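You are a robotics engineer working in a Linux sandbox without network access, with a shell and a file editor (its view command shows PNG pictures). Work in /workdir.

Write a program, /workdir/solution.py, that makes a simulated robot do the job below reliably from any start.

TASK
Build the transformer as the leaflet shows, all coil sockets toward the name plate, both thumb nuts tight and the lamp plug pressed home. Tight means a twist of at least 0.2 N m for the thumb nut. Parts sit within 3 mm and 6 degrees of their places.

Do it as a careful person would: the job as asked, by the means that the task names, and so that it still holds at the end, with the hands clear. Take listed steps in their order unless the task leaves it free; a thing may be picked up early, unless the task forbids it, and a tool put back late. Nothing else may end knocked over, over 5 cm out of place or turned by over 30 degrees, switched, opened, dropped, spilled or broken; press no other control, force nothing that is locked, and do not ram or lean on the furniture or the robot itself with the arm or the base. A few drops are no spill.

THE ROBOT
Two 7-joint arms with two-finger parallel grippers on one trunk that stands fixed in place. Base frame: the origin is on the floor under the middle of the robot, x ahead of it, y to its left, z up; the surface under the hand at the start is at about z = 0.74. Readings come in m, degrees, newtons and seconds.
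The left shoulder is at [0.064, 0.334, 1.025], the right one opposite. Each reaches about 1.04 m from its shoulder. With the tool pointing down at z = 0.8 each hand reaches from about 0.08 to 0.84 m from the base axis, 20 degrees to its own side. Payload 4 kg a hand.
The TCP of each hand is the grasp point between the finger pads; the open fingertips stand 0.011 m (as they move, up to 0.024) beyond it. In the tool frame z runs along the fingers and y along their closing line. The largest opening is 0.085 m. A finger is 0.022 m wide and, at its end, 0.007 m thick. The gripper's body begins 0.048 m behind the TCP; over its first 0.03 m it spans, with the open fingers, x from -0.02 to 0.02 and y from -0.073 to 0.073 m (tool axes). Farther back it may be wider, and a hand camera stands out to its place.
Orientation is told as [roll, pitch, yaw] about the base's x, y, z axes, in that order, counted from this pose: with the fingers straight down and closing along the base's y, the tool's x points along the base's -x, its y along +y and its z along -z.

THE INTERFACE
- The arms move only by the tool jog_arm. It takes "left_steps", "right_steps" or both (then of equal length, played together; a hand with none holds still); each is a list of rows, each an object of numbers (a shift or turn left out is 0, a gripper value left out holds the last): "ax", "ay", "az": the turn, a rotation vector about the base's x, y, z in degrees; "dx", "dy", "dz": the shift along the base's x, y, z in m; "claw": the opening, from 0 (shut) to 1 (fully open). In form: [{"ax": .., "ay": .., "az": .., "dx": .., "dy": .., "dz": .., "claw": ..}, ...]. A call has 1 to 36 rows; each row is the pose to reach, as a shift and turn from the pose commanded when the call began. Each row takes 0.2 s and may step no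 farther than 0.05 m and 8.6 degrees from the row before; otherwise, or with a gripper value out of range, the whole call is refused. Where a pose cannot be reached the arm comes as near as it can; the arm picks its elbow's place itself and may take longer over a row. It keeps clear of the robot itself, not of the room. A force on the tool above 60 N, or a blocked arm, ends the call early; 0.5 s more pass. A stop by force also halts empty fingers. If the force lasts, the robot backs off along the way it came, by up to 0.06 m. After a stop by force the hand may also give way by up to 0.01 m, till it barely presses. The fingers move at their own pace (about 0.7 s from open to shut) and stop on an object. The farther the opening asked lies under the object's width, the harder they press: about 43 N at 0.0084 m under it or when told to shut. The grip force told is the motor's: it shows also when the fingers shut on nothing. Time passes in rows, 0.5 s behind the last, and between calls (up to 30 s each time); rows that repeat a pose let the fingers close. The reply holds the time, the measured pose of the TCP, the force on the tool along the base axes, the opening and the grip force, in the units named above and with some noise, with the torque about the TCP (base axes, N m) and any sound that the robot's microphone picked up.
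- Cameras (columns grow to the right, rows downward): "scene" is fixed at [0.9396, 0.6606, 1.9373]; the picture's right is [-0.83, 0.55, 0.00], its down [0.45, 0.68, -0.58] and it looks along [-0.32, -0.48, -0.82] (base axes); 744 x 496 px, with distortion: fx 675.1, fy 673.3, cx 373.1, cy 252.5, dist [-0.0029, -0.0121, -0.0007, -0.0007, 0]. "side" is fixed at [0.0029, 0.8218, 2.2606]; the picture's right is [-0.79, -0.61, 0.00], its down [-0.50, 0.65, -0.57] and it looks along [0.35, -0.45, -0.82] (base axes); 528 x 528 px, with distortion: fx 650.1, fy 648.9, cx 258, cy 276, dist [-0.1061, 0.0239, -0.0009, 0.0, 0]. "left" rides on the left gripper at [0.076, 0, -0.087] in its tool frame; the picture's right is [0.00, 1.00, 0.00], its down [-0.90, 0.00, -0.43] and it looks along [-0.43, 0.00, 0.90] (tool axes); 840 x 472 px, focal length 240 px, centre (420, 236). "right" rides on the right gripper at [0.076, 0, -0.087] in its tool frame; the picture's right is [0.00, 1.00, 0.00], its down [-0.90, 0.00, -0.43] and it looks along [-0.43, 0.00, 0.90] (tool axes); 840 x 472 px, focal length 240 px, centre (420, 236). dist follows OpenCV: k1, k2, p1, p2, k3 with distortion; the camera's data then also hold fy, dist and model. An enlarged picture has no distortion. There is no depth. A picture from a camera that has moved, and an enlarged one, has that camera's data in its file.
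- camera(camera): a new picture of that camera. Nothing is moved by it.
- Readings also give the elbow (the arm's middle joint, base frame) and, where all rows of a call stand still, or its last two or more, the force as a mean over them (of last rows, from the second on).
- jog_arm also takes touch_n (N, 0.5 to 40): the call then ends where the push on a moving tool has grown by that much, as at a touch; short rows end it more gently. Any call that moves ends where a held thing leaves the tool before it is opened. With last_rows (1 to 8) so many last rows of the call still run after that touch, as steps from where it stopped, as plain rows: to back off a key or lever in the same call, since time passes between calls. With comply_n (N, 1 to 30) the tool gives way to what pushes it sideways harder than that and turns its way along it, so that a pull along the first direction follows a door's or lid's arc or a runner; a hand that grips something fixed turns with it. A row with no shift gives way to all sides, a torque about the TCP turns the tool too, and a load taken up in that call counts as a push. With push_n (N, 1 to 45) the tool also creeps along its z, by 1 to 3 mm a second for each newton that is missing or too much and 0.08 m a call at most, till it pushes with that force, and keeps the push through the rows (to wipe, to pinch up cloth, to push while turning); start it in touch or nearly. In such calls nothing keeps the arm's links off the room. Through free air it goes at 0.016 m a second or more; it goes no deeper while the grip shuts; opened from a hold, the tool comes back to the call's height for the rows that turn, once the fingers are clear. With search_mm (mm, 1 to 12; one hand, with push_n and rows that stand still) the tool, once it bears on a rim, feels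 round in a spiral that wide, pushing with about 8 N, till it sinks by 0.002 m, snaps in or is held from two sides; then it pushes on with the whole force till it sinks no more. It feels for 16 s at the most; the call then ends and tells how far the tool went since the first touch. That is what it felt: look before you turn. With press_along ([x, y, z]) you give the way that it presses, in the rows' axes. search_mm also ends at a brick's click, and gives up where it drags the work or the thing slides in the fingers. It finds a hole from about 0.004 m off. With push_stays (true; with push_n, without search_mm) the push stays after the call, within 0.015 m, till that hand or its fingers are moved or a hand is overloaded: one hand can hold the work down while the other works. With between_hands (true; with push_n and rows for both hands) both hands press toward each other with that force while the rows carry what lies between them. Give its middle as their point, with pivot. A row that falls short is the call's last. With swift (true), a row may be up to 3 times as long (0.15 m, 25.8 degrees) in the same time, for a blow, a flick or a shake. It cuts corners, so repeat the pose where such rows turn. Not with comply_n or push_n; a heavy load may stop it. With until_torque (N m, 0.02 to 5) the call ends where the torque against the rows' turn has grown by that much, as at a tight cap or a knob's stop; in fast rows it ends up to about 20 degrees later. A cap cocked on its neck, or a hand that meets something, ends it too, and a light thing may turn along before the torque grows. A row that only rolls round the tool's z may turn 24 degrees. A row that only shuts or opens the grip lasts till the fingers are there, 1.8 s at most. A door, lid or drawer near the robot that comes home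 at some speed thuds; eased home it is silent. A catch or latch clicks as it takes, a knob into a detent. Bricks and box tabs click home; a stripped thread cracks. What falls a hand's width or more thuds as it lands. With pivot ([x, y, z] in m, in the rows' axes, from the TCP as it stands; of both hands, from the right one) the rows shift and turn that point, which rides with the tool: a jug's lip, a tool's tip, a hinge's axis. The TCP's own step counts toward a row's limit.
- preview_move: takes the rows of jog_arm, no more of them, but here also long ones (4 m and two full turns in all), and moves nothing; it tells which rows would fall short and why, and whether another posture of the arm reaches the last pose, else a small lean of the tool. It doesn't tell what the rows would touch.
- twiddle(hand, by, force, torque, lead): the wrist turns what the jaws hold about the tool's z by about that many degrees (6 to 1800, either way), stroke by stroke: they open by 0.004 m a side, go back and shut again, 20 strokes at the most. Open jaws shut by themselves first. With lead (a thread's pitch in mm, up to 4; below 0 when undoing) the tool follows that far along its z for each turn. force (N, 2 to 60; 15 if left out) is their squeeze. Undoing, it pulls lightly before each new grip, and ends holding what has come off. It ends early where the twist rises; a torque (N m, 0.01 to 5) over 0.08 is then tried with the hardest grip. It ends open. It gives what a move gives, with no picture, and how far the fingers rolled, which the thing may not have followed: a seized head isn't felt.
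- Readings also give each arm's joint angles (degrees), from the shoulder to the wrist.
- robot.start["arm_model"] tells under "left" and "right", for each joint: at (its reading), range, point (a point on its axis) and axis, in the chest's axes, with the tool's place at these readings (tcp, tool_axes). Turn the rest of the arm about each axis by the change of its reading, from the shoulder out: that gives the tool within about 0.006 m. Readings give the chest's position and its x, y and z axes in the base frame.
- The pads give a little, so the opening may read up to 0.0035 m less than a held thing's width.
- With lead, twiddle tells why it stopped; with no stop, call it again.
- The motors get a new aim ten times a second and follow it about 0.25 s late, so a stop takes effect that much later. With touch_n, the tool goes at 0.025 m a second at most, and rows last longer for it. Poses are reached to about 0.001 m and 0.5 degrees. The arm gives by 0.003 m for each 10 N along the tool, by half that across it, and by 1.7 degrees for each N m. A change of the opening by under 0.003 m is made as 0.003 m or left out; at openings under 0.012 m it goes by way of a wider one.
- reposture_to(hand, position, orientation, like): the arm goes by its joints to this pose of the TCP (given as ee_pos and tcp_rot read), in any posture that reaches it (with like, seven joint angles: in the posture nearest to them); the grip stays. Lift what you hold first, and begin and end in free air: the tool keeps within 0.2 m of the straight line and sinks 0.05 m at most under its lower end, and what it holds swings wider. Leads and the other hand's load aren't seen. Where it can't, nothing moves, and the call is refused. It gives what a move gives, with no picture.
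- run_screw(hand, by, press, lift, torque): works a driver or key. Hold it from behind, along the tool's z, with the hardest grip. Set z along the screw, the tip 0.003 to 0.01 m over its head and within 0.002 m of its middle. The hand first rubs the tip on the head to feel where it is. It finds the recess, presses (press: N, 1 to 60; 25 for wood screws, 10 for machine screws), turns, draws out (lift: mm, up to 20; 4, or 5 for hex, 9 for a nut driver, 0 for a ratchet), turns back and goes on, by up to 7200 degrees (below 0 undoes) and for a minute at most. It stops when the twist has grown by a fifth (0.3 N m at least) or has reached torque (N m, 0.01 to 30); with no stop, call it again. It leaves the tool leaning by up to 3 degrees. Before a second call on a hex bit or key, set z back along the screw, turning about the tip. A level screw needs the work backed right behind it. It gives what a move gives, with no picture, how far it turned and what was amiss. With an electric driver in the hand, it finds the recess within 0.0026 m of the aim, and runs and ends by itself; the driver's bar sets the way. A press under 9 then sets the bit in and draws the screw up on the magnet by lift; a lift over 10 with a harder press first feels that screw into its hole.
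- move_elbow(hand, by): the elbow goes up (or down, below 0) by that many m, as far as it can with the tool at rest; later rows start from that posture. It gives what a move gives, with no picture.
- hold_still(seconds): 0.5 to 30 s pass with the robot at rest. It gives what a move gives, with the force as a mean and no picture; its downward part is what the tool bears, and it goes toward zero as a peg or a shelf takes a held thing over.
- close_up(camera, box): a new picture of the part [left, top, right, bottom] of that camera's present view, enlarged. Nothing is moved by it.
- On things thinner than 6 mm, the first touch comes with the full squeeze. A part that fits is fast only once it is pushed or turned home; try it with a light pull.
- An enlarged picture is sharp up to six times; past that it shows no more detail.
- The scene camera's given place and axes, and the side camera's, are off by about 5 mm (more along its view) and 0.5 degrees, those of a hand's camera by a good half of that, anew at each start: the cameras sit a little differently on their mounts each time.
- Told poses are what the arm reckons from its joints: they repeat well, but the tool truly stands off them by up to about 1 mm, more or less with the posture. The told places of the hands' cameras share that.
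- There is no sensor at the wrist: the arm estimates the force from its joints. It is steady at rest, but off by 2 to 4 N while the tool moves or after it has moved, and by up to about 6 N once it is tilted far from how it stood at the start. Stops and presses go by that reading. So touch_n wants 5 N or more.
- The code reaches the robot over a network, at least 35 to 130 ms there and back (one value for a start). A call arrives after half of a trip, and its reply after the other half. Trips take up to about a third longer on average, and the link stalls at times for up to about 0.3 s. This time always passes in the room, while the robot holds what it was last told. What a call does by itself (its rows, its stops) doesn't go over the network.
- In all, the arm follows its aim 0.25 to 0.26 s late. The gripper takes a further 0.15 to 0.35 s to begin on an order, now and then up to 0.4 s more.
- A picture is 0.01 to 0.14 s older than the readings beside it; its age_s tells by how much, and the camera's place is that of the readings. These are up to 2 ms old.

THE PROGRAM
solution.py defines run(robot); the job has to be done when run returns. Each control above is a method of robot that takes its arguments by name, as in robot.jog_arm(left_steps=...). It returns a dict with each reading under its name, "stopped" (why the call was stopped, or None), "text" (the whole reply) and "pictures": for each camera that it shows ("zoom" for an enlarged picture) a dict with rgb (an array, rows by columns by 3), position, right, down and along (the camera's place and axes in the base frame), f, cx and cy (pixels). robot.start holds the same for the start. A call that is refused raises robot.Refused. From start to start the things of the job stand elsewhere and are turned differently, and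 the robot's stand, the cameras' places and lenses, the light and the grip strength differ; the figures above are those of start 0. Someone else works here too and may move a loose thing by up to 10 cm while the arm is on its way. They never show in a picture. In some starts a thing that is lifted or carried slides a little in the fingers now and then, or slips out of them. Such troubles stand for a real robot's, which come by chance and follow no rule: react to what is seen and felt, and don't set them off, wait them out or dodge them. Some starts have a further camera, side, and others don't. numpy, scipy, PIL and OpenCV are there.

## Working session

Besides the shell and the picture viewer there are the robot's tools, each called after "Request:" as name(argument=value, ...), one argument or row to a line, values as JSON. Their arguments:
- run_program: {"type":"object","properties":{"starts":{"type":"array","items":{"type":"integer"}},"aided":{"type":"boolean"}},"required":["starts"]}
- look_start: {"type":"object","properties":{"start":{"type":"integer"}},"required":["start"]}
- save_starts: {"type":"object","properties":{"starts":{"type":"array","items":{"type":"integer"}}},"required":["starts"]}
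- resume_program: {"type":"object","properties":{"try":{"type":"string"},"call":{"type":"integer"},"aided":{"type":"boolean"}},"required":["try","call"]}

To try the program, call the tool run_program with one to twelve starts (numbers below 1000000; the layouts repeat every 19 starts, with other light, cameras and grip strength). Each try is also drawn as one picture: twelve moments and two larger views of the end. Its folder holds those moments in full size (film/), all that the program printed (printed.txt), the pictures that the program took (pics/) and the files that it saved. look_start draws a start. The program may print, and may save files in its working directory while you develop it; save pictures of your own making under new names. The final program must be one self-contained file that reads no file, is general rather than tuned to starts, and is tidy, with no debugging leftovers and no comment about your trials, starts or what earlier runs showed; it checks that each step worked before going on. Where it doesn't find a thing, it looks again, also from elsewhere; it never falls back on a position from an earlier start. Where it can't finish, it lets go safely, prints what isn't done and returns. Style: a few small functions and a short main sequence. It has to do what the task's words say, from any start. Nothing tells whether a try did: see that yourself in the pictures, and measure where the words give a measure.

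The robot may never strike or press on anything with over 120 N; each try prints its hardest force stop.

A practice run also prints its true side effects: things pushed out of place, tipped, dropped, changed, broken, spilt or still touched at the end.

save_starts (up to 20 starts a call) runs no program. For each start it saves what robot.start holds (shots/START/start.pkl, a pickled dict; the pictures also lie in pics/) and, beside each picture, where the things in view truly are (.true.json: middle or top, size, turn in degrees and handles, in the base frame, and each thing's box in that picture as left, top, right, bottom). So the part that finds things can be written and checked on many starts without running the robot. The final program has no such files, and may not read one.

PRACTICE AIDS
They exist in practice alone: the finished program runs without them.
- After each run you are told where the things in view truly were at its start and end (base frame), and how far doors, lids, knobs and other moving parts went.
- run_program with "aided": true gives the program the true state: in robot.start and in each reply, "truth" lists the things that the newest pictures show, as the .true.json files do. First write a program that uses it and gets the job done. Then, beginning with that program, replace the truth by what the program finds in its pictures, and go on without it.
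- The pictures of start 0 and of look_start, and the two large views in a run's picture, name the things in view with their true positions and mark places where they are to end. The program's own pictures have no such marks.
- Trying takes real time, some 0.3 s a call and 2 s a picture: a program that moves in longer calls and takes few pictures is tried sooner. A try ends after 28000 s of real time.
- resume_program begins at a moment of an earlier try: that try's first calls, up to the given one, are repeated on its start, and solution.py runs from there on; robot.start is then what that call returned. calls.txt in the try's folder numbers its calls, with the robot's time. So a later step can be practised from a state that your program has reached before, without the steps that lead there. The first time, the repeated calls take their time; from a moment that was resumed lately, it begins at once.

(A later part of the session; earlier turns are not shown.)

```bash
cd /workdir && cat src/1_geometry.py src/2_*.py
```

```text
"""Builds the demountable transformer: core, three coils, yoke, clamp bar, two thumb nuts, lamp plug.

Things are found by colour in wide pictures of the hand cameras and measured by fitting their edges in
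enlarged ones. Poses are 4x4 matrices in m, angles are in degrees, shapes are given in mm.
"""
from collections import namedtuple
from contextlib import suppress
from functools import lru_cache
from itertools import product

import cv2
import numpy as np
from scipy.ndimage import map_coordinates, maximum_filter1d, uniform_filter1d
from scipy.spatial.transform import Rotation

MM = 0.001
X, Y, Z = np.eye(3)


class Setback(Exception):
    """A step did not work out; it may be tried again."""


# ---------------------------------------------------------------- geometry

def frame(at=(0, 0, 0), turn=(0, 0, 0)):
    """A pose from a place and a rotation vector."""
    pose = np.eye(4)
    pose[:3, :3] = cv2.Rodrigues(np.radians(np.asarray(turn, float)))[0]
    pose[:3, 3] = at
    return pose


def inv(pose):
    return np.linalg.inv(pose)


def carry(pose, points):
    return np.asarray(points) @ pose[:3, :3].T + pose[:3, 3]


def raised(pose, by):
    return frame(by * Z) @ pose


def nudged(pose, by):
    """The pose shifted (mm) and turned about its own origin, both along the outer axes."""
    return frame(pose[:3, 3] + by[:3] * MM, by[3:6]) @ frame(-pose[:3, 3]) @ pose


def turn_of(pose):
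    return Rotation.from_matrix(pose[:3, :3]).as_rotvec(degrees=True)


def apart(a, b):
    """Distance and angle between two poses."""
    return np.linalg.norm(a[:3, 3] - b[:3, 3]), np.linalg.norm(turn_of(inv(a) @ b))


def unit(v):
    return v / np.maximum(np.linalg.norm(v, axis=-1, keepdims=True), 1e-12)


def wrap(angle):
    return (angle + 180) % 360 - 180


def heading(v):
    return np.degrees(np.arctan2(v[1], v[0]))


def box(x0, x1, y0, y1, z0, z1):
    """An upright prism: its outline counter-clockwise, its foot and its top."""
    (x0, x1), (y0, y1) = sorted((x0, x1)), sorted((y0, y1))
    return np.array([(x0, y0), (x1, y0), (x1, y1), (x0, y1)]) * MM, z0 * MM, z1 * MM


def rod(x, y, radius, z0, z1):
    angles = np.linspace(0, 2 * np.pi, 20 if radius > 2 else 10, endpoint=False)
    return np.c_[x + radius * np.cos(angles), y + radius * np.sin(angles)] * MM, z0 * MM, z1 * MM


def prism_planes(outline, z0, z1):
    out = unit(np.roll(outline, -1, 0) - outline) @ [[0, -1], [1, 0]]
    return np.vstack([np.c_[out, np.zeros(len(out)), -(out * outline).sum(1)], [0, 0, -1, z0], [0, 0, 1, -z1]])


def prism_edges(outline, z0, z1, pitch, most):
    """Points along the edges of a prism, their directions, and the normals of their two faces."""
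    normals, rows = prism_planes(outline, z0, z1)[:-2, :3], []
    for i, (corner, after) in enumerate(zip(outline, np.roll(outline, -1, 0))):
        lines = [((*corner, z1), (*after, z1), Z)]
        if z1 > z0:
            lines += [((*corner, z0), (*after, z0), -Z), ((*corner, z0), (*corner, z1), normals[i - 1])]
        for a, b, other in lines:
            way = np.subtract(b, a)
            count = np.clip(round(np.linalg.norm(way) / pitch), 1, most)
            rows += [(a + way * (k + 0.5) / count, unit(way), normals[i], other) for k in range(count)]
    return np.array(rows).transpose(1, 0, 2)


def egg_edges(z, radius, half_height):
    """The same for a fine mesh on an upright egg."""
    radii, rows = np.array([radius, radius, half_height]), []
    for up, about in product(range(-30, 80, 15), range(0, 360, 15)):
        out, east, north = (frame(turn=about * Z) @ frame(turn=-up * Y))[:3, :3].T
        rows += [((z * Z + out * radii) * MM, *unit(np.array([along * radii, (out + aside) / radii, (out - aside) / radii])))
                 for along, aside in ((east, 0.13 * north), (north, 0.13 * east * np.cos(np.radians(up))))]
    return np.array(rows).transpose(1, 0, 2)


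class Shape:
    """Upright prisms: solids with crisp edges, flat marks on them, and bulk whose edges are too vague to fit.

    eggs are round bodies, fitted by their outline. grain is the width (mm) of a pattern on the faces that must not
    be taken for edges, and most is how many points an edge may have, so that long edges don't outvote short ones.
    """

    def __init__(self, solids, marks=(), bulk=(), eggs=(), grain=0.4, most=16):
        prisms, self.grain = [*solids, *bulk], grain
        planes = [prism_planes(*prism) for prism in prisms]
        self.planes, self.firsts = np.vstack(planes), np.cumsum([0] + [len(p) for p in planes[:-1]])
        self.hulls = [np.array([(*c, z) for c in outline for z in (z0, z1)]) for outline, z0, z1 in prisms]
        self.skin = np.vstack(self.hulls + [prism_edges(*prism, 5 * MM, 99)[0] for prism in prisms if len(prism[0]) < 9]
                              + [np.linspace(h[0::2].mean(0), h[1::2].mean(0), 20) for h in self.hulls])
        self.low, self.high = self.skin.min(0), self.skin.max(0)
        self.middle, self.radius = (self.low + self.high) / 2, np.linalg.norm(self.high - self.low) / 2
        edges = [self.exposed(prism_edges(*prism, 1.5 * MM, most)) for prism in solids]
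        edges += [prism_edges(*mark, 1.5 * MM, most) for mark in marks] + [egg_edges(*egg) for egg in eggs]
        self.points, self.tangents, self.side_a, self.side_b = np.hstack([np.zeros((4, 0, 3))] + edges)

    def exposed(self, edges):
        """Drops the edge points that lie flush with another prism or inside it."""
        points, _, a, b = edges
        filled = sum(self.distance(points + 0.2 * MM * side) < 0 for side in (a - b, b - a, a + b))
        return edges[:, (filled % 2 == 0) | ((a * b).sum(1) > 0.5) & (filled < 3)]

    def distance(self, points):
        heights = points @ self.planes[:, :3].T + self.planes[:, 3]
        return np.maximum.reduceat(heights, self.firsts, axis=1).min(1)

    def hides(self, points, eye):
        """Which points have this shape between them and the eye."""
        heights = points @ self.planes[:, :3].T + self.planes[:, 3] + 0.05 * MM
        slopes = (eye - points) @ self.planes[:, :3].T + 1e-12
        enter = np.maximum.reduceat(np.where(slopes < 0, -heights / slopes, 0), self.firsts, axis=1)
        leave = np.minimum.reduceat(np.where(slopes > 0, -heights / slopes, 1), self.firsts, axis=1)
        return ((np.maximum(enter, 0) < leave) & (leave < 1)).any(1)

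    def seen_from(self, eye):
        """The edge points in view; of a round wall only its outline counts."""
        rays = eye - self.points
        round_wall = (self.side_a * self.side_b).sum(1) > 0.5
        seen = ~round_wall | ((rays * self.side_a).sum(1) * (rays * self.side_b).sum(1) < 0)
        seen[seen] = ~self.hides(self.points[seen], eye)
        return seen


def clearance(shape, pose, things, table=0.0):
    """How near a shape comes to the table or any of the things (shape, pose), counted up to 0.04 m."""
    least = min(0.04, (shape.skin @ pose[2, :3]).min() + pose[2, 3] - table)
    for other, place in things:
        for a, b, between in ((shape, other, inv(place) @ pose), (other, shape, inv(pose) @ place)):
            middle = carry(between, a.middle)
            if np.linalg.norm(middle - np.clip(middle, b.low, b.high)) > a.radius + max(least, 0):
                break
            points = carry(between, a.skin)
            points = points[((points > b.low - least) & (points < b.high + least)).all(1)]
            if len(points):
                least = min(least, b.distance(points).min())
    return least


# ---------------------------------------------------------------- the kit
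# The base's origin is on the table between its studs, with the name plate toward -x. A part's axes
# are the base's when it is built in. Its rests are the ways in which it can lie, the usual one first;
# its twins are the turns that leave it looking the same.

Kind = namedtuple("Kind", "shape colour rests twins pinches", defaults=((), ()))
Step = namedtuple("Step", "kind seat slide proud", defaults=(0,))
BOTH = (-1, 1)
LEVEL, HALF_TURN = frame(), frame(turn=180 * Z)
ON_SIDE, ON_BACK, UPSIDE_DOWN = frame(turn=90 * X), frame(turn=90 * Y), frame(turn=180 * X)


def pinch(x, y, z, axis, width):
    """Where the jaws can take a part: the middle between them, their closing line and their opening."""
    return np.array([x, y, z]) * MM, axis, width * MM


def coil(colour, height, front, label, sockets=()):
    marks = [box(-10.75, 10.75, -10.75, 10.75, z, z) for z in (0, height)]
    marks += [(np.array([(-front, -20.2), (-front, 20.2)]) * MM, *np.array(label) * MM), *sockets]
    shape = Shape([box(-24, 24, -24, 24, z, z + 2.3) for z in (0, height - 2.3)] + [box(-front, -24, -24, 24, 0, height)],
                  marks, [box(-24, 21, -21, 21, 2.3, height - 2.3)])
    pinches = [pinch(12 - front / 2, 0, height / 2, X, 24 + front), pinch(-38 if sockets else 0, 0, height / 2, Y, 48)]
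    return Kind(shape, colour, [LEVEL, ON_SIDE, inv(ON_SIDE), ON_BACK, inv(ON_BACK), UPSIDE_DOWN], [LEVEL], pinches)


def base_shape():
    solids, marks = [box(-61, 47, -99, 99, 0, 12)], [box(-60, -45.7, -60, 60, 12.2, 12.2)]
    for s in BOTH:
        solids += [box(t * 12.2, t * 22.8, s * 20.1, s * 55.7, 12, 32) for t in BOTH]
        solids += [box(-10.4, 10.4, s * 45.4, s * 55.7, 12, 32), rod(0, s * 82, 5.4, 12, 104), rod(0, s * 82, 2.85, 104, 125)]
        marks += [rod(0, s * 112, 4.5, 7.7, 7.7)]
    return Shape(solids, marks, [box(-12, 12, -123, 123, 0, 4)], most=50)


BASE = Kind(base_shape(), "grey", [LEVEL], [LEVEL])
HOLDER = Kind(Shape([box(-20, 20, -30, 30, 0, 20)]), "tan", [LEVEL], [LEVEL, HALF_TURN])
LEAFLET = Shape([], bulk=[(np.array([(-0.005, 0), (0.19, 0), (0.125, 0.275)]), -0.22, 0.22)])  # its z lies level
CORE = Kind(Shape([box(-10, 10, -45, 45, 0, 20)] + [box(-10, 10, s * 25, s * 45, 20, 71) for s in BOTH],
                  [box(-9.7, 9.7, s * 26.2, s * 43.8, 72, 72) for s in BOTH], grain=1.3),
            "dark", [LEVEL, ON_BACK, ON_SIDE, UPSIDE_DOWN], [LEVEL, HALF_TURN],
            [pinch(0, 0, 16, X, 20)] + [pinch(0, s * 35, 40, Y, 20) for s in BOTH])
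RED, GREEN = coil("red", 48, 31, (14.2, 21.5)), coil("green", 24, 31, (14.2, 21.5))
YELLOW = coil("yellow", 24, 52, (7.3, 16.7), [rod(-40, s * 9.5, 4.3, 24.3, 24.3) for s in BOTH])
YOKE = Kind(Shape([box(-10, 10, -45, 45, 0, 20)], grain=1.3), "dark", [LEVEL], [LEVEL, HALF_TURN], [pinch(0, 0, 12, X, 20)])
BAR = Kind(Shape([box(-11, 11, -95, 95, 0, 10)], [rod(0, s * 82, 3.85, 10, 10) for s in BOTH]),
           "light", [LEVEL, ON_BACK], [LEVEL, HALF_TURN], [pinch(0, y, 5, X, 22) for y in (0, 25, -25, 55, -55)])
NUT = Kind(Shape([rod(0, 0, 12.4, 4.2, 14), rod(0, 0, 7.5, 0, 4.2)], [rod(0, 0, 3.4, z, z) for z in (0, 14)]), "dark",
           [LEVEL, ON_BACK, UPSIDE_DOWN], [frame(turn=angle * Z) for angle in range(0, 360, 30)],
           [pinch(0, 0, 11, frame(turn=angle * Z)[:3, 0], 26) for angle in range(0, 180, 30)])
PLUG = Kind(Shape([box(-8.7, 8.7, -18.8, 18.8, 0, 19.8), rod(0, 0, 5.5, 19.8, 25)] + [rod(0, s * 9.5, 2, -14.5, 0) for s in BOTH],
                  bulk=[rod(0, 0, 4.1, 25, 35)], eggs=[(30.2, 5.9, 7.4)], most=26),
            "light", [inv(ON_BACK), ON_SIDE], [LEVEL, HALF_TURN], [pinch(0, 0, 14, Y, 38)])

# In the leaflet's order: each part's seat (mm from the base's origin), how far it slides to get there,
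# and how much of that is left to screwing or pressing.
STEPS = {
    "core": Step(CORE, (0, 0, 12), 20),
    "red coil": Step(RED, (0, 35, 32), 52),
    "green coil": Step(GREEN, (0, -35, 32), 52),
    "yellow coil": Step(YELLOW, (0, -35, 56), 28),
    "yoke": Step(YOKE, (0, 0, 84), 0),
    "clamp bar": Step(BAR, (0, 0, 104), 22),
    "left nut": Step(NUT, (0, 82, 114), 12, 6),
    "right nut": Step(NUT, (0, -82, 114), 12, 6),
    "lamp plug": Step(PLUG, (-40, -35, 80), 15, 9),
}


def seat_of(name):
    return frame(np.array(STEPS[name].seat) * MM)


def lying(shape, rest, at, yaw):
    """The pose of a shape that rests on the table with its middle over a point of it."""
    centred = frame(turn=yaw * Z) @ rest @ frame(-shape.middle)
    return frame(at - carry(centred, shape.skin)[:, 2].min() * Z) @ centred


# ---------------------------------------------------------------- the hand, in its tool frame

OPEN = 0.085
DOWN = frame(turn=180 * Y)
CAMERA = frame((0.07635, 0, -0.08675), -25.55 * Y) @ frame(turn=90 * Z)
PAD_AXES = frame(turn=90 * X)
PAD_OUTLINE = np.array([(-11, -26.3), (11, -26.3), (11, 7), (9.8, 9.8), (7, 11), (-7, 11), (-9.8, 9.8), (-11, 7)]) * MM
PADS = Shape([(PAD_OUTLINE, 42.65 * MM, 49.25 * MM), (PAD_OUTLINE, -49.25 * MM, -42.65 * MM)], most=30)


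def tool(at, yaw=0.0, pitch=0.0):
    """A pose of the hand: fingers down, pitched about their closing line, then turned about the upright."""
    return frame(at, yaw * Z) @ frame(turn=pitch * Y) @ DOWN


def fingertip(gap):
    """How far the fingertips stand beyond the TCP; they swing forward as they close."""
    return np.sqrt(0.0575**2 - (gap / 2 - 0.0055)**2) - 0.033


@lru_cache(None)
def hand_shape(gap_mm):
    tip, half = fingertip(gap_mm * MM) / MM, gap_mm / 2
    bulk = [box(-20, 20, -73, 73, -100, -48), box(-41, 41, -41, 41, -300, -100), box(-61, -30, -18, 18, -136, -88),
            box(40, 108, -16, 16, -135, -88), box(40, 92, -46, 46, -190, -140)]
    for s in BOTH:
        bulk += [box(-7, 7, s * half, s * (half + 7), tip - 4, tip), box(-11, 11, s * half, s * (half + 7), tip - 40, tip - 3),
                 box(-8, 8, s * (half + 6), s * (half + 15), tip - 42, tip - 6),
                 box(-17, 17, s * half, s * (half + 32), tip - 55, tip - 38),
                 box(-20, 20, s * min(half, 12), s * max(half + 32, 56), -50, tip - 53)]
    return Shape([], bulk=bulk)


def hand(gap):
    return hand_shape(round(min(gap, OPEN) / MM))
```

```bash
cd /workdir && cat src/3_vision.py
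```

```text
# ---------------------------------------------------------------- measuring by edges

Sight = namedtuple("Sight", "view shape place covers")
Fit = namedtuple("Fit", "pose quality evidence")
TICK = 0.1


def camera_pose(picture):
    pose = frame(picture["position"])
    pose[:3, :3] = Rotation.from_matrix(np.c_[picture["right"], picture["down"], picture["along"]]).as_matrix()
    return pose


class View:
    """A picture of a hand's camera, with the true pose of that camera and of the hand."""

    def __init__(self, picture, mount, gap):
        self.rgb, self.f = np.asarray(picture["rgb"], np.float32), picture["f"]
        self.centre = np.array([picture["cx"], picture["cy"]]) - 0.5
        self.hand = camera_pose(picture) @ inv(CAMERA)
        self.pose = self.hand @ mount
        self.fingers = (hand(gap), self.hand)
        shade = cv2.GaussianBlur(np.log(self.rgb + 25), (0, 0), 0.8)
        self.tone = 2 * shade - shade.mean(2, keepdims=True)

    def pixels(self, points):
        local = carry(inv(self.pose), points)
        return self.f * local[..., :2] / np.maximum(local[..., 2:], 0.01) + self.centre

    def on_level(self, pixels, z):
        """Where the rays through these pixels meet a level plane."""
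        rays = np.concatenate([(pixels - self.centre) / self.f, np.ones_like(pixels[..., :1])], -1) @ self.pose[:3, :3].T
        return self.pose[:3, 3] + rays * (z - self.pose[2, 3]) / np.minimum(rays[..., 2:], -1e-3)


def trace(sight, x, reach):
    """For each edge point in view: how it moves across its edge with x (mm), and the picture's edges around it."""
    view, shape, place, covers = sight
    pose, eye = place(x), view.pose[:3, 3]
    seen = np.flatnonzero(shape.seen_from(carry(inv(pose), eye)))
    for cover, at in covers:
        seen = seen[~cover.hides(carry(inv(at) @ pose, shape.points[seen]), carry(inv(at), eye))]
    spots = view.pixels(carry(pose, shape.points[seen]))
    inside = ((spots > 4) & (spots < np.array(view.rgb.shape[1::-1]) - 5)).all(1)
    points, tangents, spots = shape.points[seen[inside]], shape.tangents[seen[inside]], spots[inside]
    ticks = np.arange(-reach, reach + TICK / 2, TICK)
    if not len(points):
        return np.zeros((0, len(x))), np.zeros((0, len(ticks)))
    along = unit(view.pixels(carry(pose, points + 0.1 * MM * tangents)) - spots)
    across, scale = along @ [[0, -1], [1, 0]], view.f * MM / carry(inv(view.pose) @ pose, points)[:, 2:]
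    slopes = np.array([((view.pixels(carry(place(x + 0.01 * e), points)) - spots) * across / scale).sum(1) / 0.01
                       for e in np.eye(len(x))]).T
    width = round(max(shape.grain, 1.5 / np.median(scale)) / TICK)
    offsets = (np.arange(len(ticks) + 2 * width - 1) - width + 0.5) * TICK - reach
    lines = spots[:, None] + (across * scale)[:, None] * offsets[:, None]
    profiles = sum(cv2.remap(view.tone, (lines + aside * (along * scale)[:, None]).astype(np.float32), None,
                             cv2.INTER_LINEAR, borderMode=cv2.BORDER_REPLICATE) for aside in (-0.5, 0, 0.5)) / 3
    sums = np.pad(np.cumsum(profiles, 1), ((0, 0), (1, 0), (0, 0)))
    steps = np.linalg.norm(sums[:, 2 * width:] - 2 * sums[:, width:-width] + sums[:, :-2 * width], axis=2) / width
    peaks = steps == maximum_filter1d(steps, 2 * (width // 2) + 1, axis=1)
    peaks[:, [0, -1]] = False
    return slopes, peaks * steps**2 / (steps**2 + 0.15**2)


def gather(sights, x, reach):
    slopes, ridges = zip(*(trace(sight, x, reach) for sight in sights))
    return np.vstack(slopes), np.vstack(ridges)


def search(sights, x, spread):
    """The x near the given one that puts most edge points on edges of the pictures."""
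    reach = 12
    slopes, ridges = gather(sights, x, reach)
    if len(slopes) < 20:
        return x
    keep = slice(None, None, 1 + len(slopes) // 350)
    slopes, ridges, random = slopes[keep], ridges[keep], np.random.default_rng(0)
    blur = int(np.clip(np.median(np.linalg.norm(slopes * spread, axis=1)) / 8, 0.2, 0.6) / TICK) * 2 + 1
    ridges = np.pad(uniform_filter1d(maximum_filter1d(ridges, blur, axis=1), blur, axis=1), ((0, 0), (1, 1)))
    tries = random.normal(size=(4000, len(x))) * spread
    for scatter in (0.25, 0.1, 0.04, 0):
        ticks = np.clip(np.rint((tries @ slopes.T + reach) / TICK).astype(int) + 1, 0, ridges.shape[1] - 1)
        scores = ridges[np.arange(len(slopes)), ticks].mean(1) - 0.003 * ((tries / spread)**2).sum(1)
        best = tries[np.argsort(-scores)[:40]]
        tries = np.vstack([best, np.repeat(best, 25, 0) + random.normal(size=(1000, len(x))) * spread * scatter])
    return x + best[0]


def settle(sights, x, spread, slacks=(0.6, 0.4, 0.25, 0.2)):
    """Pulls the edge points onto the nearest edges; gives x and the share of the points that lie on one."""
    for slack in slacks:
        reach = round(3 * slack, 1)
        slopes, ridges = gather(sights, x, reach)
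        if len(slopes) < 20:
            return x, 0.0
        ticks = np.arange(ridges.shape[1]) * TICK - reach
        pulls = ridges * np.exp(-0.5 * (ticks / slack)**2)
        weights = pulls.max(1) * 8 * len(sights) / len(slopes) / 0.1**2
        x = x + np.linalg.solve(slopes.T * weights @ slopes + np.diag(1 / spread**2),
                                slopes.T @ (weights * ticks[pulls.argmax(1)]) - x / spread**2)
    return x, ridges[:, abs(ticks) < 0.35].max(1).mean()


def fit(sights, spread):
    """Finds the x that lays the shapes' edges on the pictures', starting from 0 with this spread."""
    spread = np.asarray(spread, float)
    found = search(sights, search(sights, 0 * spread, spread), np.minimum(spread, spread / 4 + 0.2))
    return max((settle(sights, x, spread) for x in (found, 0 * spread)), key=lambda result: result[1])


def fit_pose(views, shape, pose, spread, covers=(), axes=LEVEL):
    """Fits a shape whose pose is given in these axes, free to shift (mm) along and turn about them by the spread.

    Each edge point that lies near an edge of a picture adds to the evidence, and each other one takes from it.
    """
    def moved(x):
        return nudged(pose @ frame(shape.middle), x) @ frame(-shape.middle)

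    sights = [Sight(view, shape, lambda x: axes @ moved(x), [view.fingers, *covers]) for view in views]
    x, quality = fit(sights, spread)
    return Fit(moved(x), quality, (gather(sights, x, 0.9)[1].max(1) - 0.4).sum())


def best_fit(views, shape, guesses, spread, covers=(), axes=LEVEL):
    return max((fit_pose(views, shape, guess, spread, covers, axes) for guess in guesses), key=lambda found: found.evidence)


# ---------------------------------------------------------------- finding by colour

REGION = np.array([(0.03, 0, 0), (0.37, 0.53, 0)])  # middle and half size of the work area, from the base


def silhouette(view, things, corner=(0, 0), size=None):
    mask = np.zeros(view.rgb.shape[:2] if size is None else size, np.uint8)
    for shape, pose in things:
        for hull in shape.hulls:
            points = carry(pose, hull)
            if carry(inv(view.pose), points)[:, 2].min() > 0.01:
                outline = cv2.convexHull(np.rint((view.pixels(points) - corner) * 16).astype(np.int32))
                cv2.fillConvexPoly(mask, outline, 1, shift=4)
    return mask


def grown(mask, pixels):
    return cv2.dilate(mask.astype(np.uint8), np.ones((2 * pixels + 1,) * 2, np.uint8)) > 0


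def open_table(view, base, things):
    """The pixels that show the table round the base, with neither the fingers nor these things before it."""
    rows, columns = view.rgb.shape[:2]
    points = view.on_level(np.dstack(np.mgrid[1.5:rows:4, 1.5:columns:4][::-1]), base[2, 3])
    shut = (abs(points - base[:3, 3] - REGION[0]) > REGION[1])[..., :2].any(2)
    for shape, pose in [view.fingers, *things]:
        shut |= shape.hides(carry(inv(pose), points.reshape(-1, 3)), carry(inv(pose), view.pose[:3, 3])).reshape(shut.shape)
    return ~grown(cv2.resize(shut.astype(np.uint8), (columns, rows), interpolation=cv2.INTER_NEAREST), 3)


def colour_masks(view, area):
    """Sorts the pixels by colour; midway between the blue mat and the wood of this area counts as neutral."""
    shade = np.log(cv2.GaussianBlur(view.rgb, (0, 0), 0.7) + 3)
    table = shade[area & (abs(shade @ [-0.5, 1, -0.5]) < 0.15)]
    warmth = table @ [1, 0, -1]
    cold, warm = np.percentile(warmth, [5, 85])
    shade -= (np.median(table[warmth < cold + 0.15], 0) + np.median(table[abs(warmth - warm) < 0.15], 0)) / 2
    warmth, green, light = shade @ [1, 0, -1], shade @ [-0.5, 1, -0.5], shade.mean(2)
    neutral, copper = (warmth > -0.25) & (warmth < 0.22) & (abs(green) < 0.15), (warmth > 0.95) & (green < 0.15)
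    masks = {"red": (warmth > 0.4) & (green < -0.2), "green": (warmth < 0.3) & (green > 0.2),
             "yellow": (warmth > 0.6) & (green > 0.2), "light": neutral & (light > 0.12),
             "tan": (warmth > 0.58) & (warmth < 1.1) & (abs(green - 0.06) < 0.1) & (light > -0.6),
             "grey": (warmth > -0.3) & (warmth < 0.22) & (abs(green) < 0.15),
             "dark": neutral & (light < 0.05) | (light < -0.55) & (abs(warmth - 0.25) < 0.5) & (abs(green) < 0.15)}
    for colour in ("red", "green", "yellow"):
        masks[colour] |= copper & grown(masks[colour], 12)
    masks["dark"] &= area | (warmth > -0.08) | (light < -0.75)  # the base's plate is bluer than their tops, lighter than their sides
    return {colour: cv2.morphologyEx(mask.astype(np.uint8), cv2.MORPH_OPEN, np.ones((3, 3))) for colour, mask in masks.items()}


def match_outline(view, mask, blob, shape, pose):
    """Slides a shape's silhouette over a blob; gives how well it is filled and ringed by other colours, and where."""
    middle = carry(pose, shape.middle)
    spots = view.pixels(carry(pose, np.vstack(shape.hulls)))
    corner = np.floor(spots.min(0)) - 5
    size = (np.ceil(spots.max(0)) + 6 - corner).astype(int)
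    inner = silhouette(view, [(shape, pose)], corner, size[::-1]) > 0
    inner &= ~grown(~inner, 1) | (np.indices(inner.shape).sum(0) % 2 == 0)
    ring = grown(inner, 4) & ~grown(inner, 1)
    low = blob[:2] - size // 2
    window = cv2.getRectSubPix(mask, tuple((blob[2:4] + size).tolist()), tuple((low + (blob[2:4] + size - 1) / 2).tolist()))
    _, score, _, best = cv2.minMaxLoc(cv2.matchTemplate(window, np.float32(inner / inner.sum() - ring / ring.sum()), cv2.TM_CCORR))
    return score, frame(view.on_level(view.pixels(middle) + low + best - corner, middle[2]) - middle) @ pose


def spot(view, mask, kind, rest, table):
    """The poses (score, pose) at which a thing of this kind would explain a blob of its colour."""
    shape, found = kind.shape, []
    _, _, blobs, centres = cv2.connectedComponentsWithStats(mask)
    mask = np.pad(mask[1:-1, 1:-1], 1).astype(np.float32)
    yaws = np.arange(0, 360 / len(kind.twins) if abs(rest[2, 2]) > 0.5 else 360, 7.5)
    for blob, centre in zip(blobs[1:], centres[1:]):
        at = view.on_level(centre, lying(shape, rest, table * Z, 0)[2] @ [*shape.middle, 1]) * [1, 1, 0] + table * Z
        if 0.3 < blob[4] / max(1, silhouette(view, [(shape, lying(shape, rest, at, 0))]).sum()) < 8:
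            found.append(max((match_outline(view, mask, blob, shape, lying(shape, rest, at, yaw)) for yaw in yaws),
                             key=lambda match: match[0]))
    return found


def agreement(looks, kind, pose):
    """How well a thing at this pose is filled by its colour and ringed by others, in all these pictures."""
    counts = np.zeros(4)
    for view, area, masks in looks:
        inner = silhouette(view, [(kind.shape, pose)]) > 0
        parts = inner & area, grown(inner, 4) & ~grown(inner, 1) & area
        counts += [masks[kind.colour][part].sum() for part in parts] + [part.sum() for part in parts]
    return counts[0] / (counts[2] + 30) - counts[1] / (counts[3] + 30)


def sheet_foot(view, mask, table):
    """The length and the pose of the edge that a large light sheet turns to the robot."""
    outlines = cv2.findContours(mask, cv2.RETR_EXTERNAL, cv2.CHAIN_APPROX_SIMPLE)[0]
    sheets = cv2.drawContours(np.zeros_like(mask), outlines, -1, 1, cv2.FILLED)
    sheets = cv2.findNonZero(cv2.morphologyEx(sheets, cv2.MORPH_OPEN, np.ones((25, 25))))
    if sheets is None:
        return 0, None
    corners = view.on_level(cv2.convexHull(sheets)[:, 0].astype(float), table)
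    lines = [frame(a, (heading(b - a) - 90) * Z) for a, b in zip(corners, np.roll(corners, -1, 0))]
    line = max(lines, key=lambda line: line[0, 0] > 0.9 and np.ptp(along_foot(line, corners)))
    ends = along_foot(line, corners)
    return np.ptp(ends) * (line[0, 0] > 0.9), line @ frame((ends.min() + ends.max()) / 2 * Y, 90 * X)


def along_foot(line, corners):
    local = carry(inv(line), corners)
    return local[local[:, 0] < 0.012, 1]


# ---------------------------------------------------------------- finding what has fallen

CELL, BLOCK = 0.004, np.array([70, 70, 42])


def colour_field(looks, colour, things, corner):
    """How far the pictures agree (-1 to 1), in each cell of a block, that something new of this colour is there."""
    cells = corner + CELL * np.indices(BLOCK).reshape(3, BLOCK[0], -1).transpose(1, 2, 0)
    colours = {LEAFLET: "light"} | {step.kind.shape: step.kind.colour for step in STEPS.values()}
    alike = [(shape, pose) for shape, pose in things if colours.get(shape) == colour]
    field = np.zeros(cells.shape[:2])
    for view, _, masks in looks:
        votes = np.where(masks[colour], 1.0 - silhouette(view, alike), -1) / len(looks)
        for layer, points in zip(field, cells):
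            hidden = np.any([shape.hides(carry(inv(pose), points), carry(inv(pose), view.pose[:3, 3]))
                             for shape, pose in [view.fingers, *things]], 0)
            layer += ~hidden * map_coordinates(votes, view.pixels(points).T[::-1], order=0)
    for (layer, points), (shape, pose) in product(zip(field, cells), things):
        layer[shape.distance(carry(inv(pose), points)) < 0] = -1
    return np.where(np.arange(BLOCK[2]) > 0, field.reshape(BLOCK), -1)


def fill(kind, field, corner):
    """The poses in which a part fills the high cells of a field and is ringed by low ones, the best first.

    They are put a little lower than that, since colours show best on top.
    """
    shape, random = kind.shape, np.random.default_rng(0)
    ups = np.array([(rest @ twin)[2] for rest in [LEVEL, *kind.rests] for twin in kind.twins])
    points = random.uniform(shape.low - 2 * CELL, shape.high + 2 * CELL, (3000, 3))
    depths = shape.distance(points)
    points = np.array([points[depths < 0][:100], points[abs(depths - 1.5 * CELL) < CELL / 2][:100]]) - shape.middle
    cube = [frame(turn=turn) for turn in Rotation.create_group("O").as_rotvec(degrees=True)]

    def score(poses):
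        cells = np.array([carry(pose, points) - corner for pose in poses]) / CELL
        inside, outside = map_coordinates(field, cells.T, order=1, mode="nearest").mean(0)
        return inside - outside / 2 - 0.3 * np.arccos(np.minimum((poses[:, 2] @ ups.T).max(1), 1))

    def climb(poses):
        scores = score(poses)
        for scatter in np.geomspace(CELL, CELL / 8, 200):
            moves = random.normal(size=(len(poses), 2, 3)) * [[scatter], [np.degrees(scatter / shape.radius)]]
            others = poses @ np.array([frame(*move) for move in moves])
            gains = np.maximum(score(others) - scores, 0)
            poses, scores = np.where(gains[:, None, None] > 0, others, poses), scores + gains
        return poses[np.argsort(-scores)][-np.sort(-scores) >= scores.max() - 0.12]

    high = corner + CELL * np.argwhere(field >= np.sort(field, None)[-int(40 + np.prod(shape.high - shape.low) / CELL**3)])
    seeds = np.array([frame(at, random.uniform(0, 360) * Z) @ cube[random.integers(24)] for at in random.choice(high, 4000)])
    poses = climb(climb(seeds[np.argsort(-score(seeds))[:40]])[0] @ np.array(cube)) @ frame(-shape.middle)
    return [raised(pose, -min(0.005, clearance(shape, pose, [], corner[2] + CELL / 2))) for pose in poses]
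```

```bash
cd /workdir && cat src/4_arm.py src/5_bench.py
```

```text
# ---------------------------------------------------------------- the arms

UPPER_ARM, FOREARM, WRIST = 0.421, 0.314, 0.3095
SPAN = UPPER_ARM + FOREARM - 0.006
TABLE = 0.74


class Arm:
    def __init__(self, robot, name, side):
        self.robot, self.name, self.side, self.state = robot, name, side, robot.start
        self.shoulder = np.add(robot.start["chest position"], robot.start["arm_model"][name]["point"][1])
        self.wide = robot.start["pictures"][name]
        self.bias = (camera_pose(self.wide) @ inv(CAMERA))[:3, 3] - self.read("ee_pos")
        self.mount = CAMERA
        self.base = frame((0.6, 0, TABLE))  # where this arm reckons the transformer's base; at first only where to look
        self.home = tool((0.3, 0.46 * side, TABLE + 0.31), 180)

    def read(self, key):
        return np.array(self.state[f"{self.name}_{key}"], float)

    @property
    def pose(self):
        turn = Rotation.from_euler("xyz", self.read("tcp_rot"), degrees=True).as_rotvec(degrees=True)
        return frame(self.read("ee_pos") + self.bias, turn) @ DOWN

    @property
    def gap(self):
        return float(self.read("finger_gap"))

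    @property
    def parked(self):
        return apart(self.pose, self.home)[0] < 0.02

    @property
    def twisted(self):
        """Whether the joints have drifted far from the posture with the elbow up."""
        return abs(self.read("joint angles") - self.posture(self.pose)).max() > 60

    def grips(self, width):
        return self.read("finger_force") > 8 and self.gap > width - 0.009

    def to_wrist(self, pose):
        return carry(pose, -WRIST * Z) - self.shoulder

    def posture(self, pose):
        """The joint angles for a pose, with the elbow up."""
        line = self.to_wrist(pose)
        span = np.clip(np.linalg.norm(line), 0.2, SPAN)
        elbow = np.arccos((span**2 - UPPER_ARM**2 - FOREARM**2) / (2 * UPPER_ARM * FOREARM))
        lift, elbow = np.degrees([np.arccos(unit(line)[2]) - np.arcsin(FOREARM * np.sin(elbow) / span), elbow])
        wrist = inv(frame(turn=heading(line) * Z) @ frame(turn=(lift + elbow) * Y)) @ pose
        roll, bend, spin = heading(wrist[:2, 2]), np.degrees(np.arccos(wrist[2, 2])), -heading(wrist[2, :2])
        return np.array([-self.side * heading(line), lift, 0, elbow, self.side * roll, bend, self.side * spin])

    def leeway(self, point):
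        """How far a point stays inside the work area on this arm's side; beyond it there may be a wall."""
        return REGION[1, 1] - self.side * (point[1] - self.base[1, 3])

    def reaches(self, pose):
        line, (roll, bend, spin) = self.to_wrist(pose), abs(self.posture(pose)[4:])
        return (0.28 < np.linalg.norm(line) < SPAN and self.leeway(self.shoulder + line) > 0
                and roll < 110 and 15 < bend < 112 and spin < 168)

    def drawn_in(self, pose):
        """The pose, moved level toward the shoulder as far as needed to be within reach."""
        line = self.to_wrist(pose)
        excess = np.linalg.norm(line[:2]) - np.sqrt(SPAN**2 - line[2]**2)
        return frame(-max(excess, 0) * unit(line * [1, 1, 0])) @ pose

    def line(self, start, goal, step=0.04):
        """Poses on the straight way to the goal, turning the way round that the wrist can take."""
        ends = []
        for pose in (start, goal):
            yaw, outward = heading(pose[:, 1]) - 90, heading(self.to_wrist(pose))
            lean = turn_of(inv(tool(pose[:3, 3], yaw)) @ pose)
            ends.append(np.r_[pose[:3, 3], outward + wrap(yaw + 180 - outward) - 180, lean])
        change = ends[1] - ends[0]
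        if abs(wrap(change[3])) < 20:
            change[3] = wrap(change[3])
        count = int(max(np.linalg.norm(change[:3]) / step, np.linalg.norm(change[3:]) / 7.5)) + 1
        between = ends[0] + np.outer(np.arange(1, count + 1) / count, change)
        return [tool(p[:3], p[3]) @ frame(turn=p[4:]) for p in between]

    def call(self, control, **arguments):
        try:
            self.state = getattr(self.robot, control)(**arguments)
        except self.robot.Refused as refusal:
            raise Setback(f"the {self.name} arm refused: {refusal}") from refusal
        return self.state["stopped"]

    def play(self, poses, gap=None, start=None, **options):
        """Plays poses as the rows of a call; tells why the robot stopped, if it did."""
        start, rows = self.pose if start is None else start, []
        for pose in poses:
            move = np.r_[pose[:3, 3] - start[:3, 3], turn_of(pose @ inv(start))]
            rows.append(dict(zip(("dx", "dy", "dz", "ax", "ay", "az"), move.tolist())))
            if gap is not None:
                rows[-1]["claw"] = float(np.clip(gap / OPEN, 0, 1))
        return self.call("jog_arm", **{self.name + "_steps": rows}, **options)

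    def follow(self, poses, gap=None):
        """Goes through free air and makes sure that it got there.

        The elbow swings out as the hand turns: the less leeway it has, the shorter the calls, till it is raised again.
        """
        start, ahead, stopped = self.pose, poses + poses[-1:] * 3, None
        swing = 0.04 if max(pose[2, 2] for pose in poses) > -0.95 else 0.015
        while ahead and not stopped:
            rows = ahead[:int(np.clip(self.leeway(self.read("elbow")) / swing, 2, 22))]
            stopped = self.play(rows, gap, start)
            start, ahead = rows[-1], ahead[len(rows):]
            if not stopped and len(ahead) > 3 and self.leeway(self.read("elbow")) < 2 * swing:
                stopped = self.call("move_elbow", hand=self.name, by=0.3)
        distance, angle = apart(self.pose, poses[-1])
        if stopped or distance > 0.006 or angle > 2.5:
            raise Setback(f"the {self.name} hand didn't get through: {stopped or 'it fell short'}")

    def go(self, goal, step=0.03):
        self.follow([self.drawn_in(pose) for pose in self.line(self.pose, goal, step)])

    def set_gap(self, gap):
        self.play([self.pose] * 4, gap)

    def straighten(self, goal):
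        """Goes to a pose high in free air by the joints, so as to arrive with the elbow up."""
        angles = Rotation.from_matrix((goal @ DOWN)[:3, :3]).as_euler("xyz", degrees=True)
        self.call("reposture_to", hand=self.name, position=(goal[:3, 3] - self.bias).tolist(),
                  orientation=angles.tolist(), like=self.posture(goal).tolist())

    def untwist(self):
        """Takes the hand up and into the open, as far as it goes in this posture, and straightens the arm there."""
        self.call("move_elbow", hand=self.name, by=0.3)
        middle = tool((0.48, 0.2 * self.side, TABLE + 0.35), 180)
        for share in (Z, 1):
            self.play(self.line(self.pose, frame((middle - self.pose)[:3, 3] * share) @ self.pose))
        if self.pose[2, 3] > TABLE + 0.2:
            self.straighten(middle)

    def look(self, points=None):
        """A picture of this hand's camera, enlarged on these points if there are any."""
        if points is None:
            return View(self.robot.camera(camera=self.name)["pictures"][self.name], self.mount, self.gap)
        wide, local = self.wide, carry(inv(self.pose @ self.mount), points)
        size = np.array(wide["rgb"].shape[1::-1])
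        spots = np.clip(wide["f"] * local[:, :2] / np.maximum(local[:, 2:], 0.01) + [wide["cx"], wide["cy"]], 0, size)
        half = size / 2 * np.clip(((np.ptp(spots, axis=0) + 30) / size).max(), 1 / 6, 0.8)
        middle = np.clip((spots.min(0) + spots.max(0)) / 2, half, size - half)
        reply = self.robot.close_up(camera=self.name, box=[int(edge) for edge in (*middle - half, *middle + half)])
        return View(reply["pictures"]["zoom"], self.mount, self.gap)


# ---------------------------------------------------------------- the bench

VIEWPOINTS = (0.17, 0.06, 0.28)  # how far to its side a hand stands to look the table over
MARGIN = 0.02
SLIDE = 0.01  # a load is given this much more room below it, as it may slide in the fingers


class Bench:
    """What is known of the table: what is built on the base, and where the other things lie."""

    def __init__(self, robot):
        self.arms = [Arm(robot, "left", 1), Arm(robot, "right", -1)]
        self.built = {}  # poses in the base's axes
        self.loose = {}
        self.leaflet = self.holder = None
        self.held = None  # the name and the grasp of the part in a hand
        self.trail = self.arms[0].base[:3, 3]  # where the part that is being built in was last known to be
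        self.blanks = []  # a part's name and a point at which a close look didn't find it
        self.misses = []  # poses of a hand at which a grasp has failed

    def standing(self, arm):
        """The base and what is built on it."""
        return [(BASE.shape, arm.base)] + [(STEPS[name].kind.shape, arm.base @ pose) for name, pose in self.built.items()]

    def things(self, arm, without=None):
        others = [(LEAFLET, self.leaflet), (HOLDER.shape, self.holder)]
        others += [(STEPS[name].kind.shape, pose) for name, pose in self.loose.items() if name != without]
        return self.standing(arm) + [(shape, pose) for shape, pose in others if pose is not None]

    def room(self, arm, pose, gap, load):
        """The free space round the hand and round its load, a list of (shape, pose in the hand)."""
        things = self.things(arm)
        bodies = [(hand(gap), pose)] + [(shape, raised(pose @ hold, -SLIDE)) for shape, hold in load]
        return min(clearance(shape, at, things, arm.base[2, 3]) for shape, at in bodies)

    def clear(self, arm, pose, gap=OPEN, load=()):
        """The pose, raised till the hand is well clear of everything."""
        while pose[2, 3] < arm.base[2, 3] + 0.45:
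            lack = MARGIN - self.room(arm, arm.drawn_in(pose), gap, load)
            if lack < 0:
                return arm.drawn_in(pose)
            pose = raised(pose, lack + 0.003)
        raise Setback(f"the {arm.name} hand has no room")

    def travel(self, arm, goal, gap=None, load=()):
        """Takes the hand up, over everything on the way and down to the goal; the other hand makes way first."""
        for other in self.arms:
            if other is not arm:
                self.park(other)
        self.cross(arm, goal, gap, load)

    def park(self, arm):
        if not arm.parked:
            self.cross(arm, arm.home, OPEN, ())

    def cross(self, arm, goal, gap, load):
        """Follows the straight way, raised wherever something is near it; a load stays low till it has to climb."""
        if arm.twisted and not load:
            arm.untwist()
        start = arm.pose
        way = [start] + arm.line(start, goal, 0.02)
        if load:
            way = [raised(pose, min(start[2, 3], goal[2, 3]) - pose[2, 3]) for pose in way]
        heights = maximum_filter1d([self.clear(arm, pose, max(gap or 0, arm.gap), load)[2, 3] for pose in way], 3)
        corners = [start] + [raised(pose, z - pose[2, 3]) for pose, z in zip(way, heights)] + [goal]
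        arm.follow([arm.drawn_in(pose) for a, b in zip(corners, corners[1:]) for pose in arm.line(a, b, 0.025)], gap)


def colour_looks(views, base, things):
    areas = [open_table(view, base, things) for view in views]
    return [(view, area, colour_masks(view, area)) for view, area in zip(views, areas) if area.sum() > 5000]


def sightings(looks, kind, table, fallen=False):
    """The places where a thing of this kind may lie, each with a score of up to 1."""
    return [((score + agreement(looks, kind, pose)) / 2 - 0.03 * (rest is not kind.rests[0]), pose)
            for view, area, masks in looks for rest in kind.rests[:None if fallen else 1]
            for score, pose in spot(view, masks[kind.colour] & area, kind, rest, table)]


def overlook(bench, arm, aside):
    """Wide pictures of the near and the far half of the table on this arm's side."""
    views = []
    for ahead, pitch in ((0.46, 0), (0.66, 15)):
        bench.travel(arm, tool((ahead, aside * arm.side, arm.base[2, 3] + 0.3), 180, pitch), OPEN)
        views.append(arm.look())
    return views


def find_base(bench, arm, views):
    table = arm.base[2, 3]
    feet = [sheet_foot(view, masks["light"] & area, table) for view, area, masks in colour_looks(views, arm.base, [])]
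    length, leaflet = max(feet, key=lambda foot: foot[0])
    if length > (0.15 if bench.leaflet is None else 0.39):
        bench.leaflet = leaflet
    found = sightings(colour_looks(views, arm.base, bench.things(arm)[1:]), BASE, table)
    score, pose = max(found, key=lambda sighting: sighting[0], default=(0, None))
    if score < 0.55:
        raise Setback("the base isn't seen")
    arm.base = pose


def calibrate(bench, arm):
    """Measures how the camera sits on the hand and where the base is, from the finger pads and the base."""
    shots = []
    for yaw in (90, -90):
        bench.travel(arm, tool(arm.base[:3, 3] + (-0.03, 0, 0.2), yaw), OPEN)
        shots += [(arm.look(carry(arm.pose @ PAD_AXES, PADS.skin)), PADS), (arm.look(carry(arm.base, BASE.shape.skin)), BASE.shape)]

    def sight(view, shape):
        def place(x):
            pose = view.hand @ PAD_AXES if shape is PADS else nudged(arm.base, x[6:])
            return view.pose @ inv(view.hand @ frame(x[:3] * MM, x[3:6]) @ arm.mount) @ pose

        view.pose = view.hand @ arm.mount
        return Sight(view, shape, place, [] if shape is PADS else [view.fingers])

    def refine(some, spread):
        x, quality = fit([sight(*shot) for shot in some], spread)
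        arm.mount, arm.base = frame(x[:3] * MM, x[3:6]) @ arm.mount, nudged(arm.base, x[6:])
        return quality

    refine(shots[::2], (4, 4, 4, 0.3, 0.3, 0.3) + (0.01,) * 6)
    arm.base = fit_pose([sight(*shots[1]).view], BASE.shape, arm.base, (7, 7, 2, 0.1, 0.1, 4)).pose
    if refine(shots, (0.15, 0.15, 0.15, 0.3, 0.5, 0.3, 2, 2, 1, 0.1, 0.1, 0.6)) < 0.3:
        raise Setback("the base can't be measured")


def find_parts(bench, arm, views, sought=None):
    """Shares out what the pictures show among the lamp's holder and the parts that are not yet built in.

    The sought part may have fallen over, even onto another. It is the last to be given a place that suits another
    part just as well. A part that doesn't show is taken to lie where it did.
    """
    table, found = arm.base[2, 3], {}
    looks = colour_looks(views, arm.base, bench.standing(arm) + [(LEAFLET, bench.leaflet)] * (bench.leaflet is not None))
    kinds = {name: step.kind for name, step in STEPS.items() if name not in bench.built} | {"holder": HOLDER}
    offers = [(score - 0.001 * (name == sought), name, pose) for name, kind in kinds.items()
              for score, pose in sightings(looks, kind, table, name == sought)]
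    offers += [(0.41, name, pose) for name, pose in bench.loose.items() if name != sought]
    for score, name, pose in sorted(offers, key=lambda offer: -offer[0]):
        taken = [(kinds[other].shape, place) for other, place in found.items()
                 if other != sought or kinds[other].colour == kinds[name].colour]
        middle = carry(pose, kinds[name].shape.middle)
        blank = any(other == name and np.linalg.norm(middle - point) < 0.02 for other, point in bench.blanks)
        if score > 0.4 and name not in found and not blank and clearance(kinds[name].shape, raised(pose, -0.004), taken) > -0.003:
            found[name] = pose
    if not sought and "right nut" in found and "left nut" in found:
        found["right nut"], found["left nut"] = sorted((found["left nut"], found["right nut"]), key=lambda pose: pose[1, 3])
    bench.holder = found.pop("holder", bench.holder)
    bench.loose = found


def look_again(bench, sought, aside):
    arms = sorted(bench.arms, key=lambda arm: arm.parked)
    find_parts(bench, arms[0], [view for arm in arms for view in overlook(bench, arm, aside)], sought)


def base_as_seen(bench, arm, view, covers):
    """The base's pose by this picture of it and of what is built on it."""
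    things = bench.standing(arm)

    def sight(shape, pose):
        others = [view.fingers, *covers] + [thing for thing in things if thing[0] is not shape]
        return Sight(view, shape, lambda x: nudged(arm.base, x) @ inv(arm.base) @ pose, others)

    return nudged(arm.base, fit([sight(*thing) for thing in things], (0.6, 0.6, 0.4, 0.08, 0.08, 0.15))[0])


def get_bearings(bench, arm):
    """Finds the base and sets the arm's camera by it; gives the wide pictures that showed it."""
    for aside in VIEWPOINTS:
        try:
            views = overlook(bench, arm, aside)
            find_base(bench, arm, views)
            calibrate(bench, arm)
        except Setback as setback:
            print(setback)
            arm.mount = CAMERA
            continue
        for view in views:
            view.pose = view.hand @ arm.mount
        return views
    raise Setback("the base can't be found")


def take_stock(bench):
    """Finds the base and the parts, looking from elsewhere while some are missing."""
    for arm in bench.arms:
        arm.straighten(arm.home)
    find_parts(bench, bench.arms[-1], [view for arm in bench.arms for view in get_bearings(bench, arm)])
    for aside in VIEWPOINTS[1:]:
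        if len(bench.loose) < len(STEPS):
            look_again(bench, None, aside)
```

```bash
cd /workdir && cat src/6_plan.py
```

```text
# ---------------------------------------------------------------- choosing grasps

Grasp = namedtuple("Grasp", "arm pose hold width")  # the hand's pose, and the part's pose in the hand
BITE = 0.008  # how far the fingertips reach past a pinch, as a rule
STEEP = -0.45  # the fingers must point down at least this much
DRAG = 0.045
TIPS_GAP, TIPS = 0.012, (0.007, 0.013)  # the opening for dragging, and half the size of both fingertips then
# Styles of grasp: the pitch about the closing line, the lean out of the pads' plane, the bite, and the least
# height of the fingers over the table. The greater height clears the base's plate.
SQUARE = [(pitch, 0, BITE, 0.002) for pitch in (0, 10, -10, 20, -20, 30, -30, 45, -45, 60, -60)] + [(0, 0, BITE, 0.0135)]
AWKWARD = [(pitch, lean, bite, floor) for pitch, _, _, floor in SQUARE
           for lean, bite in ((0, BITE), (0, BITE / 2), (8, BITE), (-8, BITE), (16, BITE), (-16, BITE))]


def grasps(bench, name, pose, styles):
    """The ways within reach to take a part that lies at this pose, the plainest first."""
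    kind, found = STEPS[name].kind, []
    top = carry(pose, kind.shape.skin)[:, 2].max()
    for arm, (point, axis, width), turn in product(bench.arms, kind.pinches, (90, -90)):
        line, table = pose[:3, :3] @ axis, arm.base[2, 3]
        for pitch, lean, bite, floor in styles if abs(line[2]) < 0.3 else ():
            square, leant = (tool(carry(pose, point), heading(line) + turn, pitch) @ frame(turn=angle * X)
                             @ frame((bite - fingertip(width)) * Z) for angle in (0, lean))
            lift = max(0, floor - clearance(hand(width), leant, [], table))
            at = raised(leant, lift)
            if lift < floor + 0.006 and top > table + floor + 0.003 and arm.reaches(at) and arm.reaches(raised(at, 0.04)):
                way, angle = apart(arm.pose, at)
                aside = np.linalg.norm(point - kind.pinches[0][0])
                misses = sum((np.array(apart(miss, at)) < (0.012, 25)).all() for miss in bench.misses)
                cost = (abs(pitch) / 20 + abs(lean) / 4 + (bite < BITE) + floor * 100 + (aside > 0) + (aside > 0.05)
                        + 5 * misses + way + angle / 500)
                found.append((cost, Grasp(arm, at, inv(raised(square, lift)) @ pose, width)))
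    return [grasp for _, grasp in sorted(found, key=lambda entry: entry[0])]


def opening(bench, name, grasp, part, at):
    """How wide the hand can open round a part and on its way down to it; None if there is no room."""
    things = bench.things(grasp.arm, name) + [(STEPS[name].kind.shape, part)]
    for gap in (min(OPEN, grasp.width + 0.018), grasp.width + 0.008):
        if all(clearance(hand(gap), raised(at, up), things) > (gap - grasp.width) / 8 for up in (0, 0.015, 0.04)):
            return gap


def can_put(bench, name, grasp, goal, slide=0):
    at = goal @ inv(grasp.hold)
    return (at[2, 2] < STEEP and grasp.arm.reaches(at) and grasp.arm.reaches(raised(at, slide * MM + 0.015))
            and clearance(hand(grasp.width), at, [], grasp.arm.base[2, 3]) > 0.001 and opening(bench, name, grasp, goal, at))


def seat_for(bench, name, grasp):
    """The part's pose in its seat, turned so that this grasp can put it there with the seat in sight; else None."""
    step, arm = STEPS[name], grasp.arm
    seats = [arm.base @ seat_of(name) @ twin for twin in step.kind.twins]
    for seat in sorted(seats, key=lambda seat: abs(arm.posture(seat @ inv(grasp.hold))[6])):
        in_sight = (seat @ inv(grasp.hold) @ CAMERA)[2, 2] < -0.65
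        if in_sight and (step.kind is not NUT or grasp.hold[2, 2] < -0.995) and can_put(bench, name, grasp, seat, step.slide):
            return seat


def stages(bench, name, rest):
    """Poses on free spots before the base in which a part may be laid down, the nearest first."""
    base, shape = bench.arms[0].base, STEPS[name].kind.shape
    post = Shape([], bulk=[rod(0, 0, shape.radius / MM, 0, 60)])
    offsets = sorted(product(np.arange(-0.25, 0.01, 0.04), np.arange(-0.32, 0.33, 0.04)), key=lambda offset: np.hypot(*offset))
    places = [base[:3, 3] + (*offset, 0) for offset in offsets]
    places = [at for at in places if clearance(post, frame(at), bench.things(bench.arms[0], name)) > 0.025]
    return [lying(shape, rest, at, yaw) for at in places[:12:2] for yaw in range(0, 360, 45)]


def plan(bench, name, pose, rests):
    """How to take a part and where to: its seat, or else a free spot and one of these rests that lead on to it."""
    for grasp in grasps(bench, name, pose, SQUARE):
        seat = seat_for(bench, name, grasp)
        if seat is not None and opening(bench, name, grasp, pose, grasp.pose):
            return grasp, seat
    for index, rest in enumerate(rests):
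        spots = stages(bench, name, rest)
        leads_on = lru_cache(None)(lambda spot: plan(bench, name, spots[spot], rests[:index]))
        for grasp in grasps(bench, name, pose, AWKWARD):
            if (rest @ inv(grasp.hold))[2, 2] < STEEP and opening(bench, name, grasp, pose, grasp.pose):
                for spot, stage in enumerate(spots):
                    if can_put(bench, name, grasp, stage) and leads_on(spot):
                        return grasp, stage


def plan_drag(bench, name):
    """The arm, its pose with the fingertips on top of a part, and the shift that draws the part into the open.

    The bar on its edge is drawn crosswise by the brink of its top, so that it tips over.
    """
    kind, pose = STEPS[name].kind, bench.loose[name]
    things, on_edge = bench.things(bench.arms[0], name), kind is BAR and abs(pose[2, 0]) > 0.7
    skin, middle = carry(pose, kind.shape.skin), carry(pose, kind.pinches[0][0])[:2]
    top = np.r_[middle, skin[np.linalg.norm(skin[:, :2] - middle, axis=1) < 0.03, 2].max()]

    def room(shape, at, way):
        return np.array([clearance(shape, frame(way * DRAG * share) @ at, things) for share in (0, 0.1, 0.3, 0.6, 1)])

    def merit(way):
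        gaps = room(kind.shape, pose, way)
        return np.minimum(gaps, 8 * gaps).sum()

    ways = [frame(turn=(heading(pose[:, 1]) + 90 + angle) * Z)[:3, 0] for angle in range(0, 360, 180 if on_edge else 30)]
    poses = [tool(top, yaw, pitch) @ frame(-fingertip(TIPS_GAP) * Z) for pitch in (0, 15, -15, 30, -30) for yaw in range(0, 360, 30)]
    for way, at, arm in product(sorted(ways, key=merit)[::-1][:6], poses, sorted(bench.arms, key=lambda arm: arm.parked)):
        at = frame(on_edge * way * (abs(way @ at[:3, :2]) @ TIPS + 0.002)) @ at
        if arm.reaches(at) and arm.reaches(frame(way * DRAG) @ at) and room(hand(TIPS_GAP), at, way).min() > 0.004:
            return arm, at, way * DRAG
    raise Setback(f"the {name} can't be taken as it lies")
```

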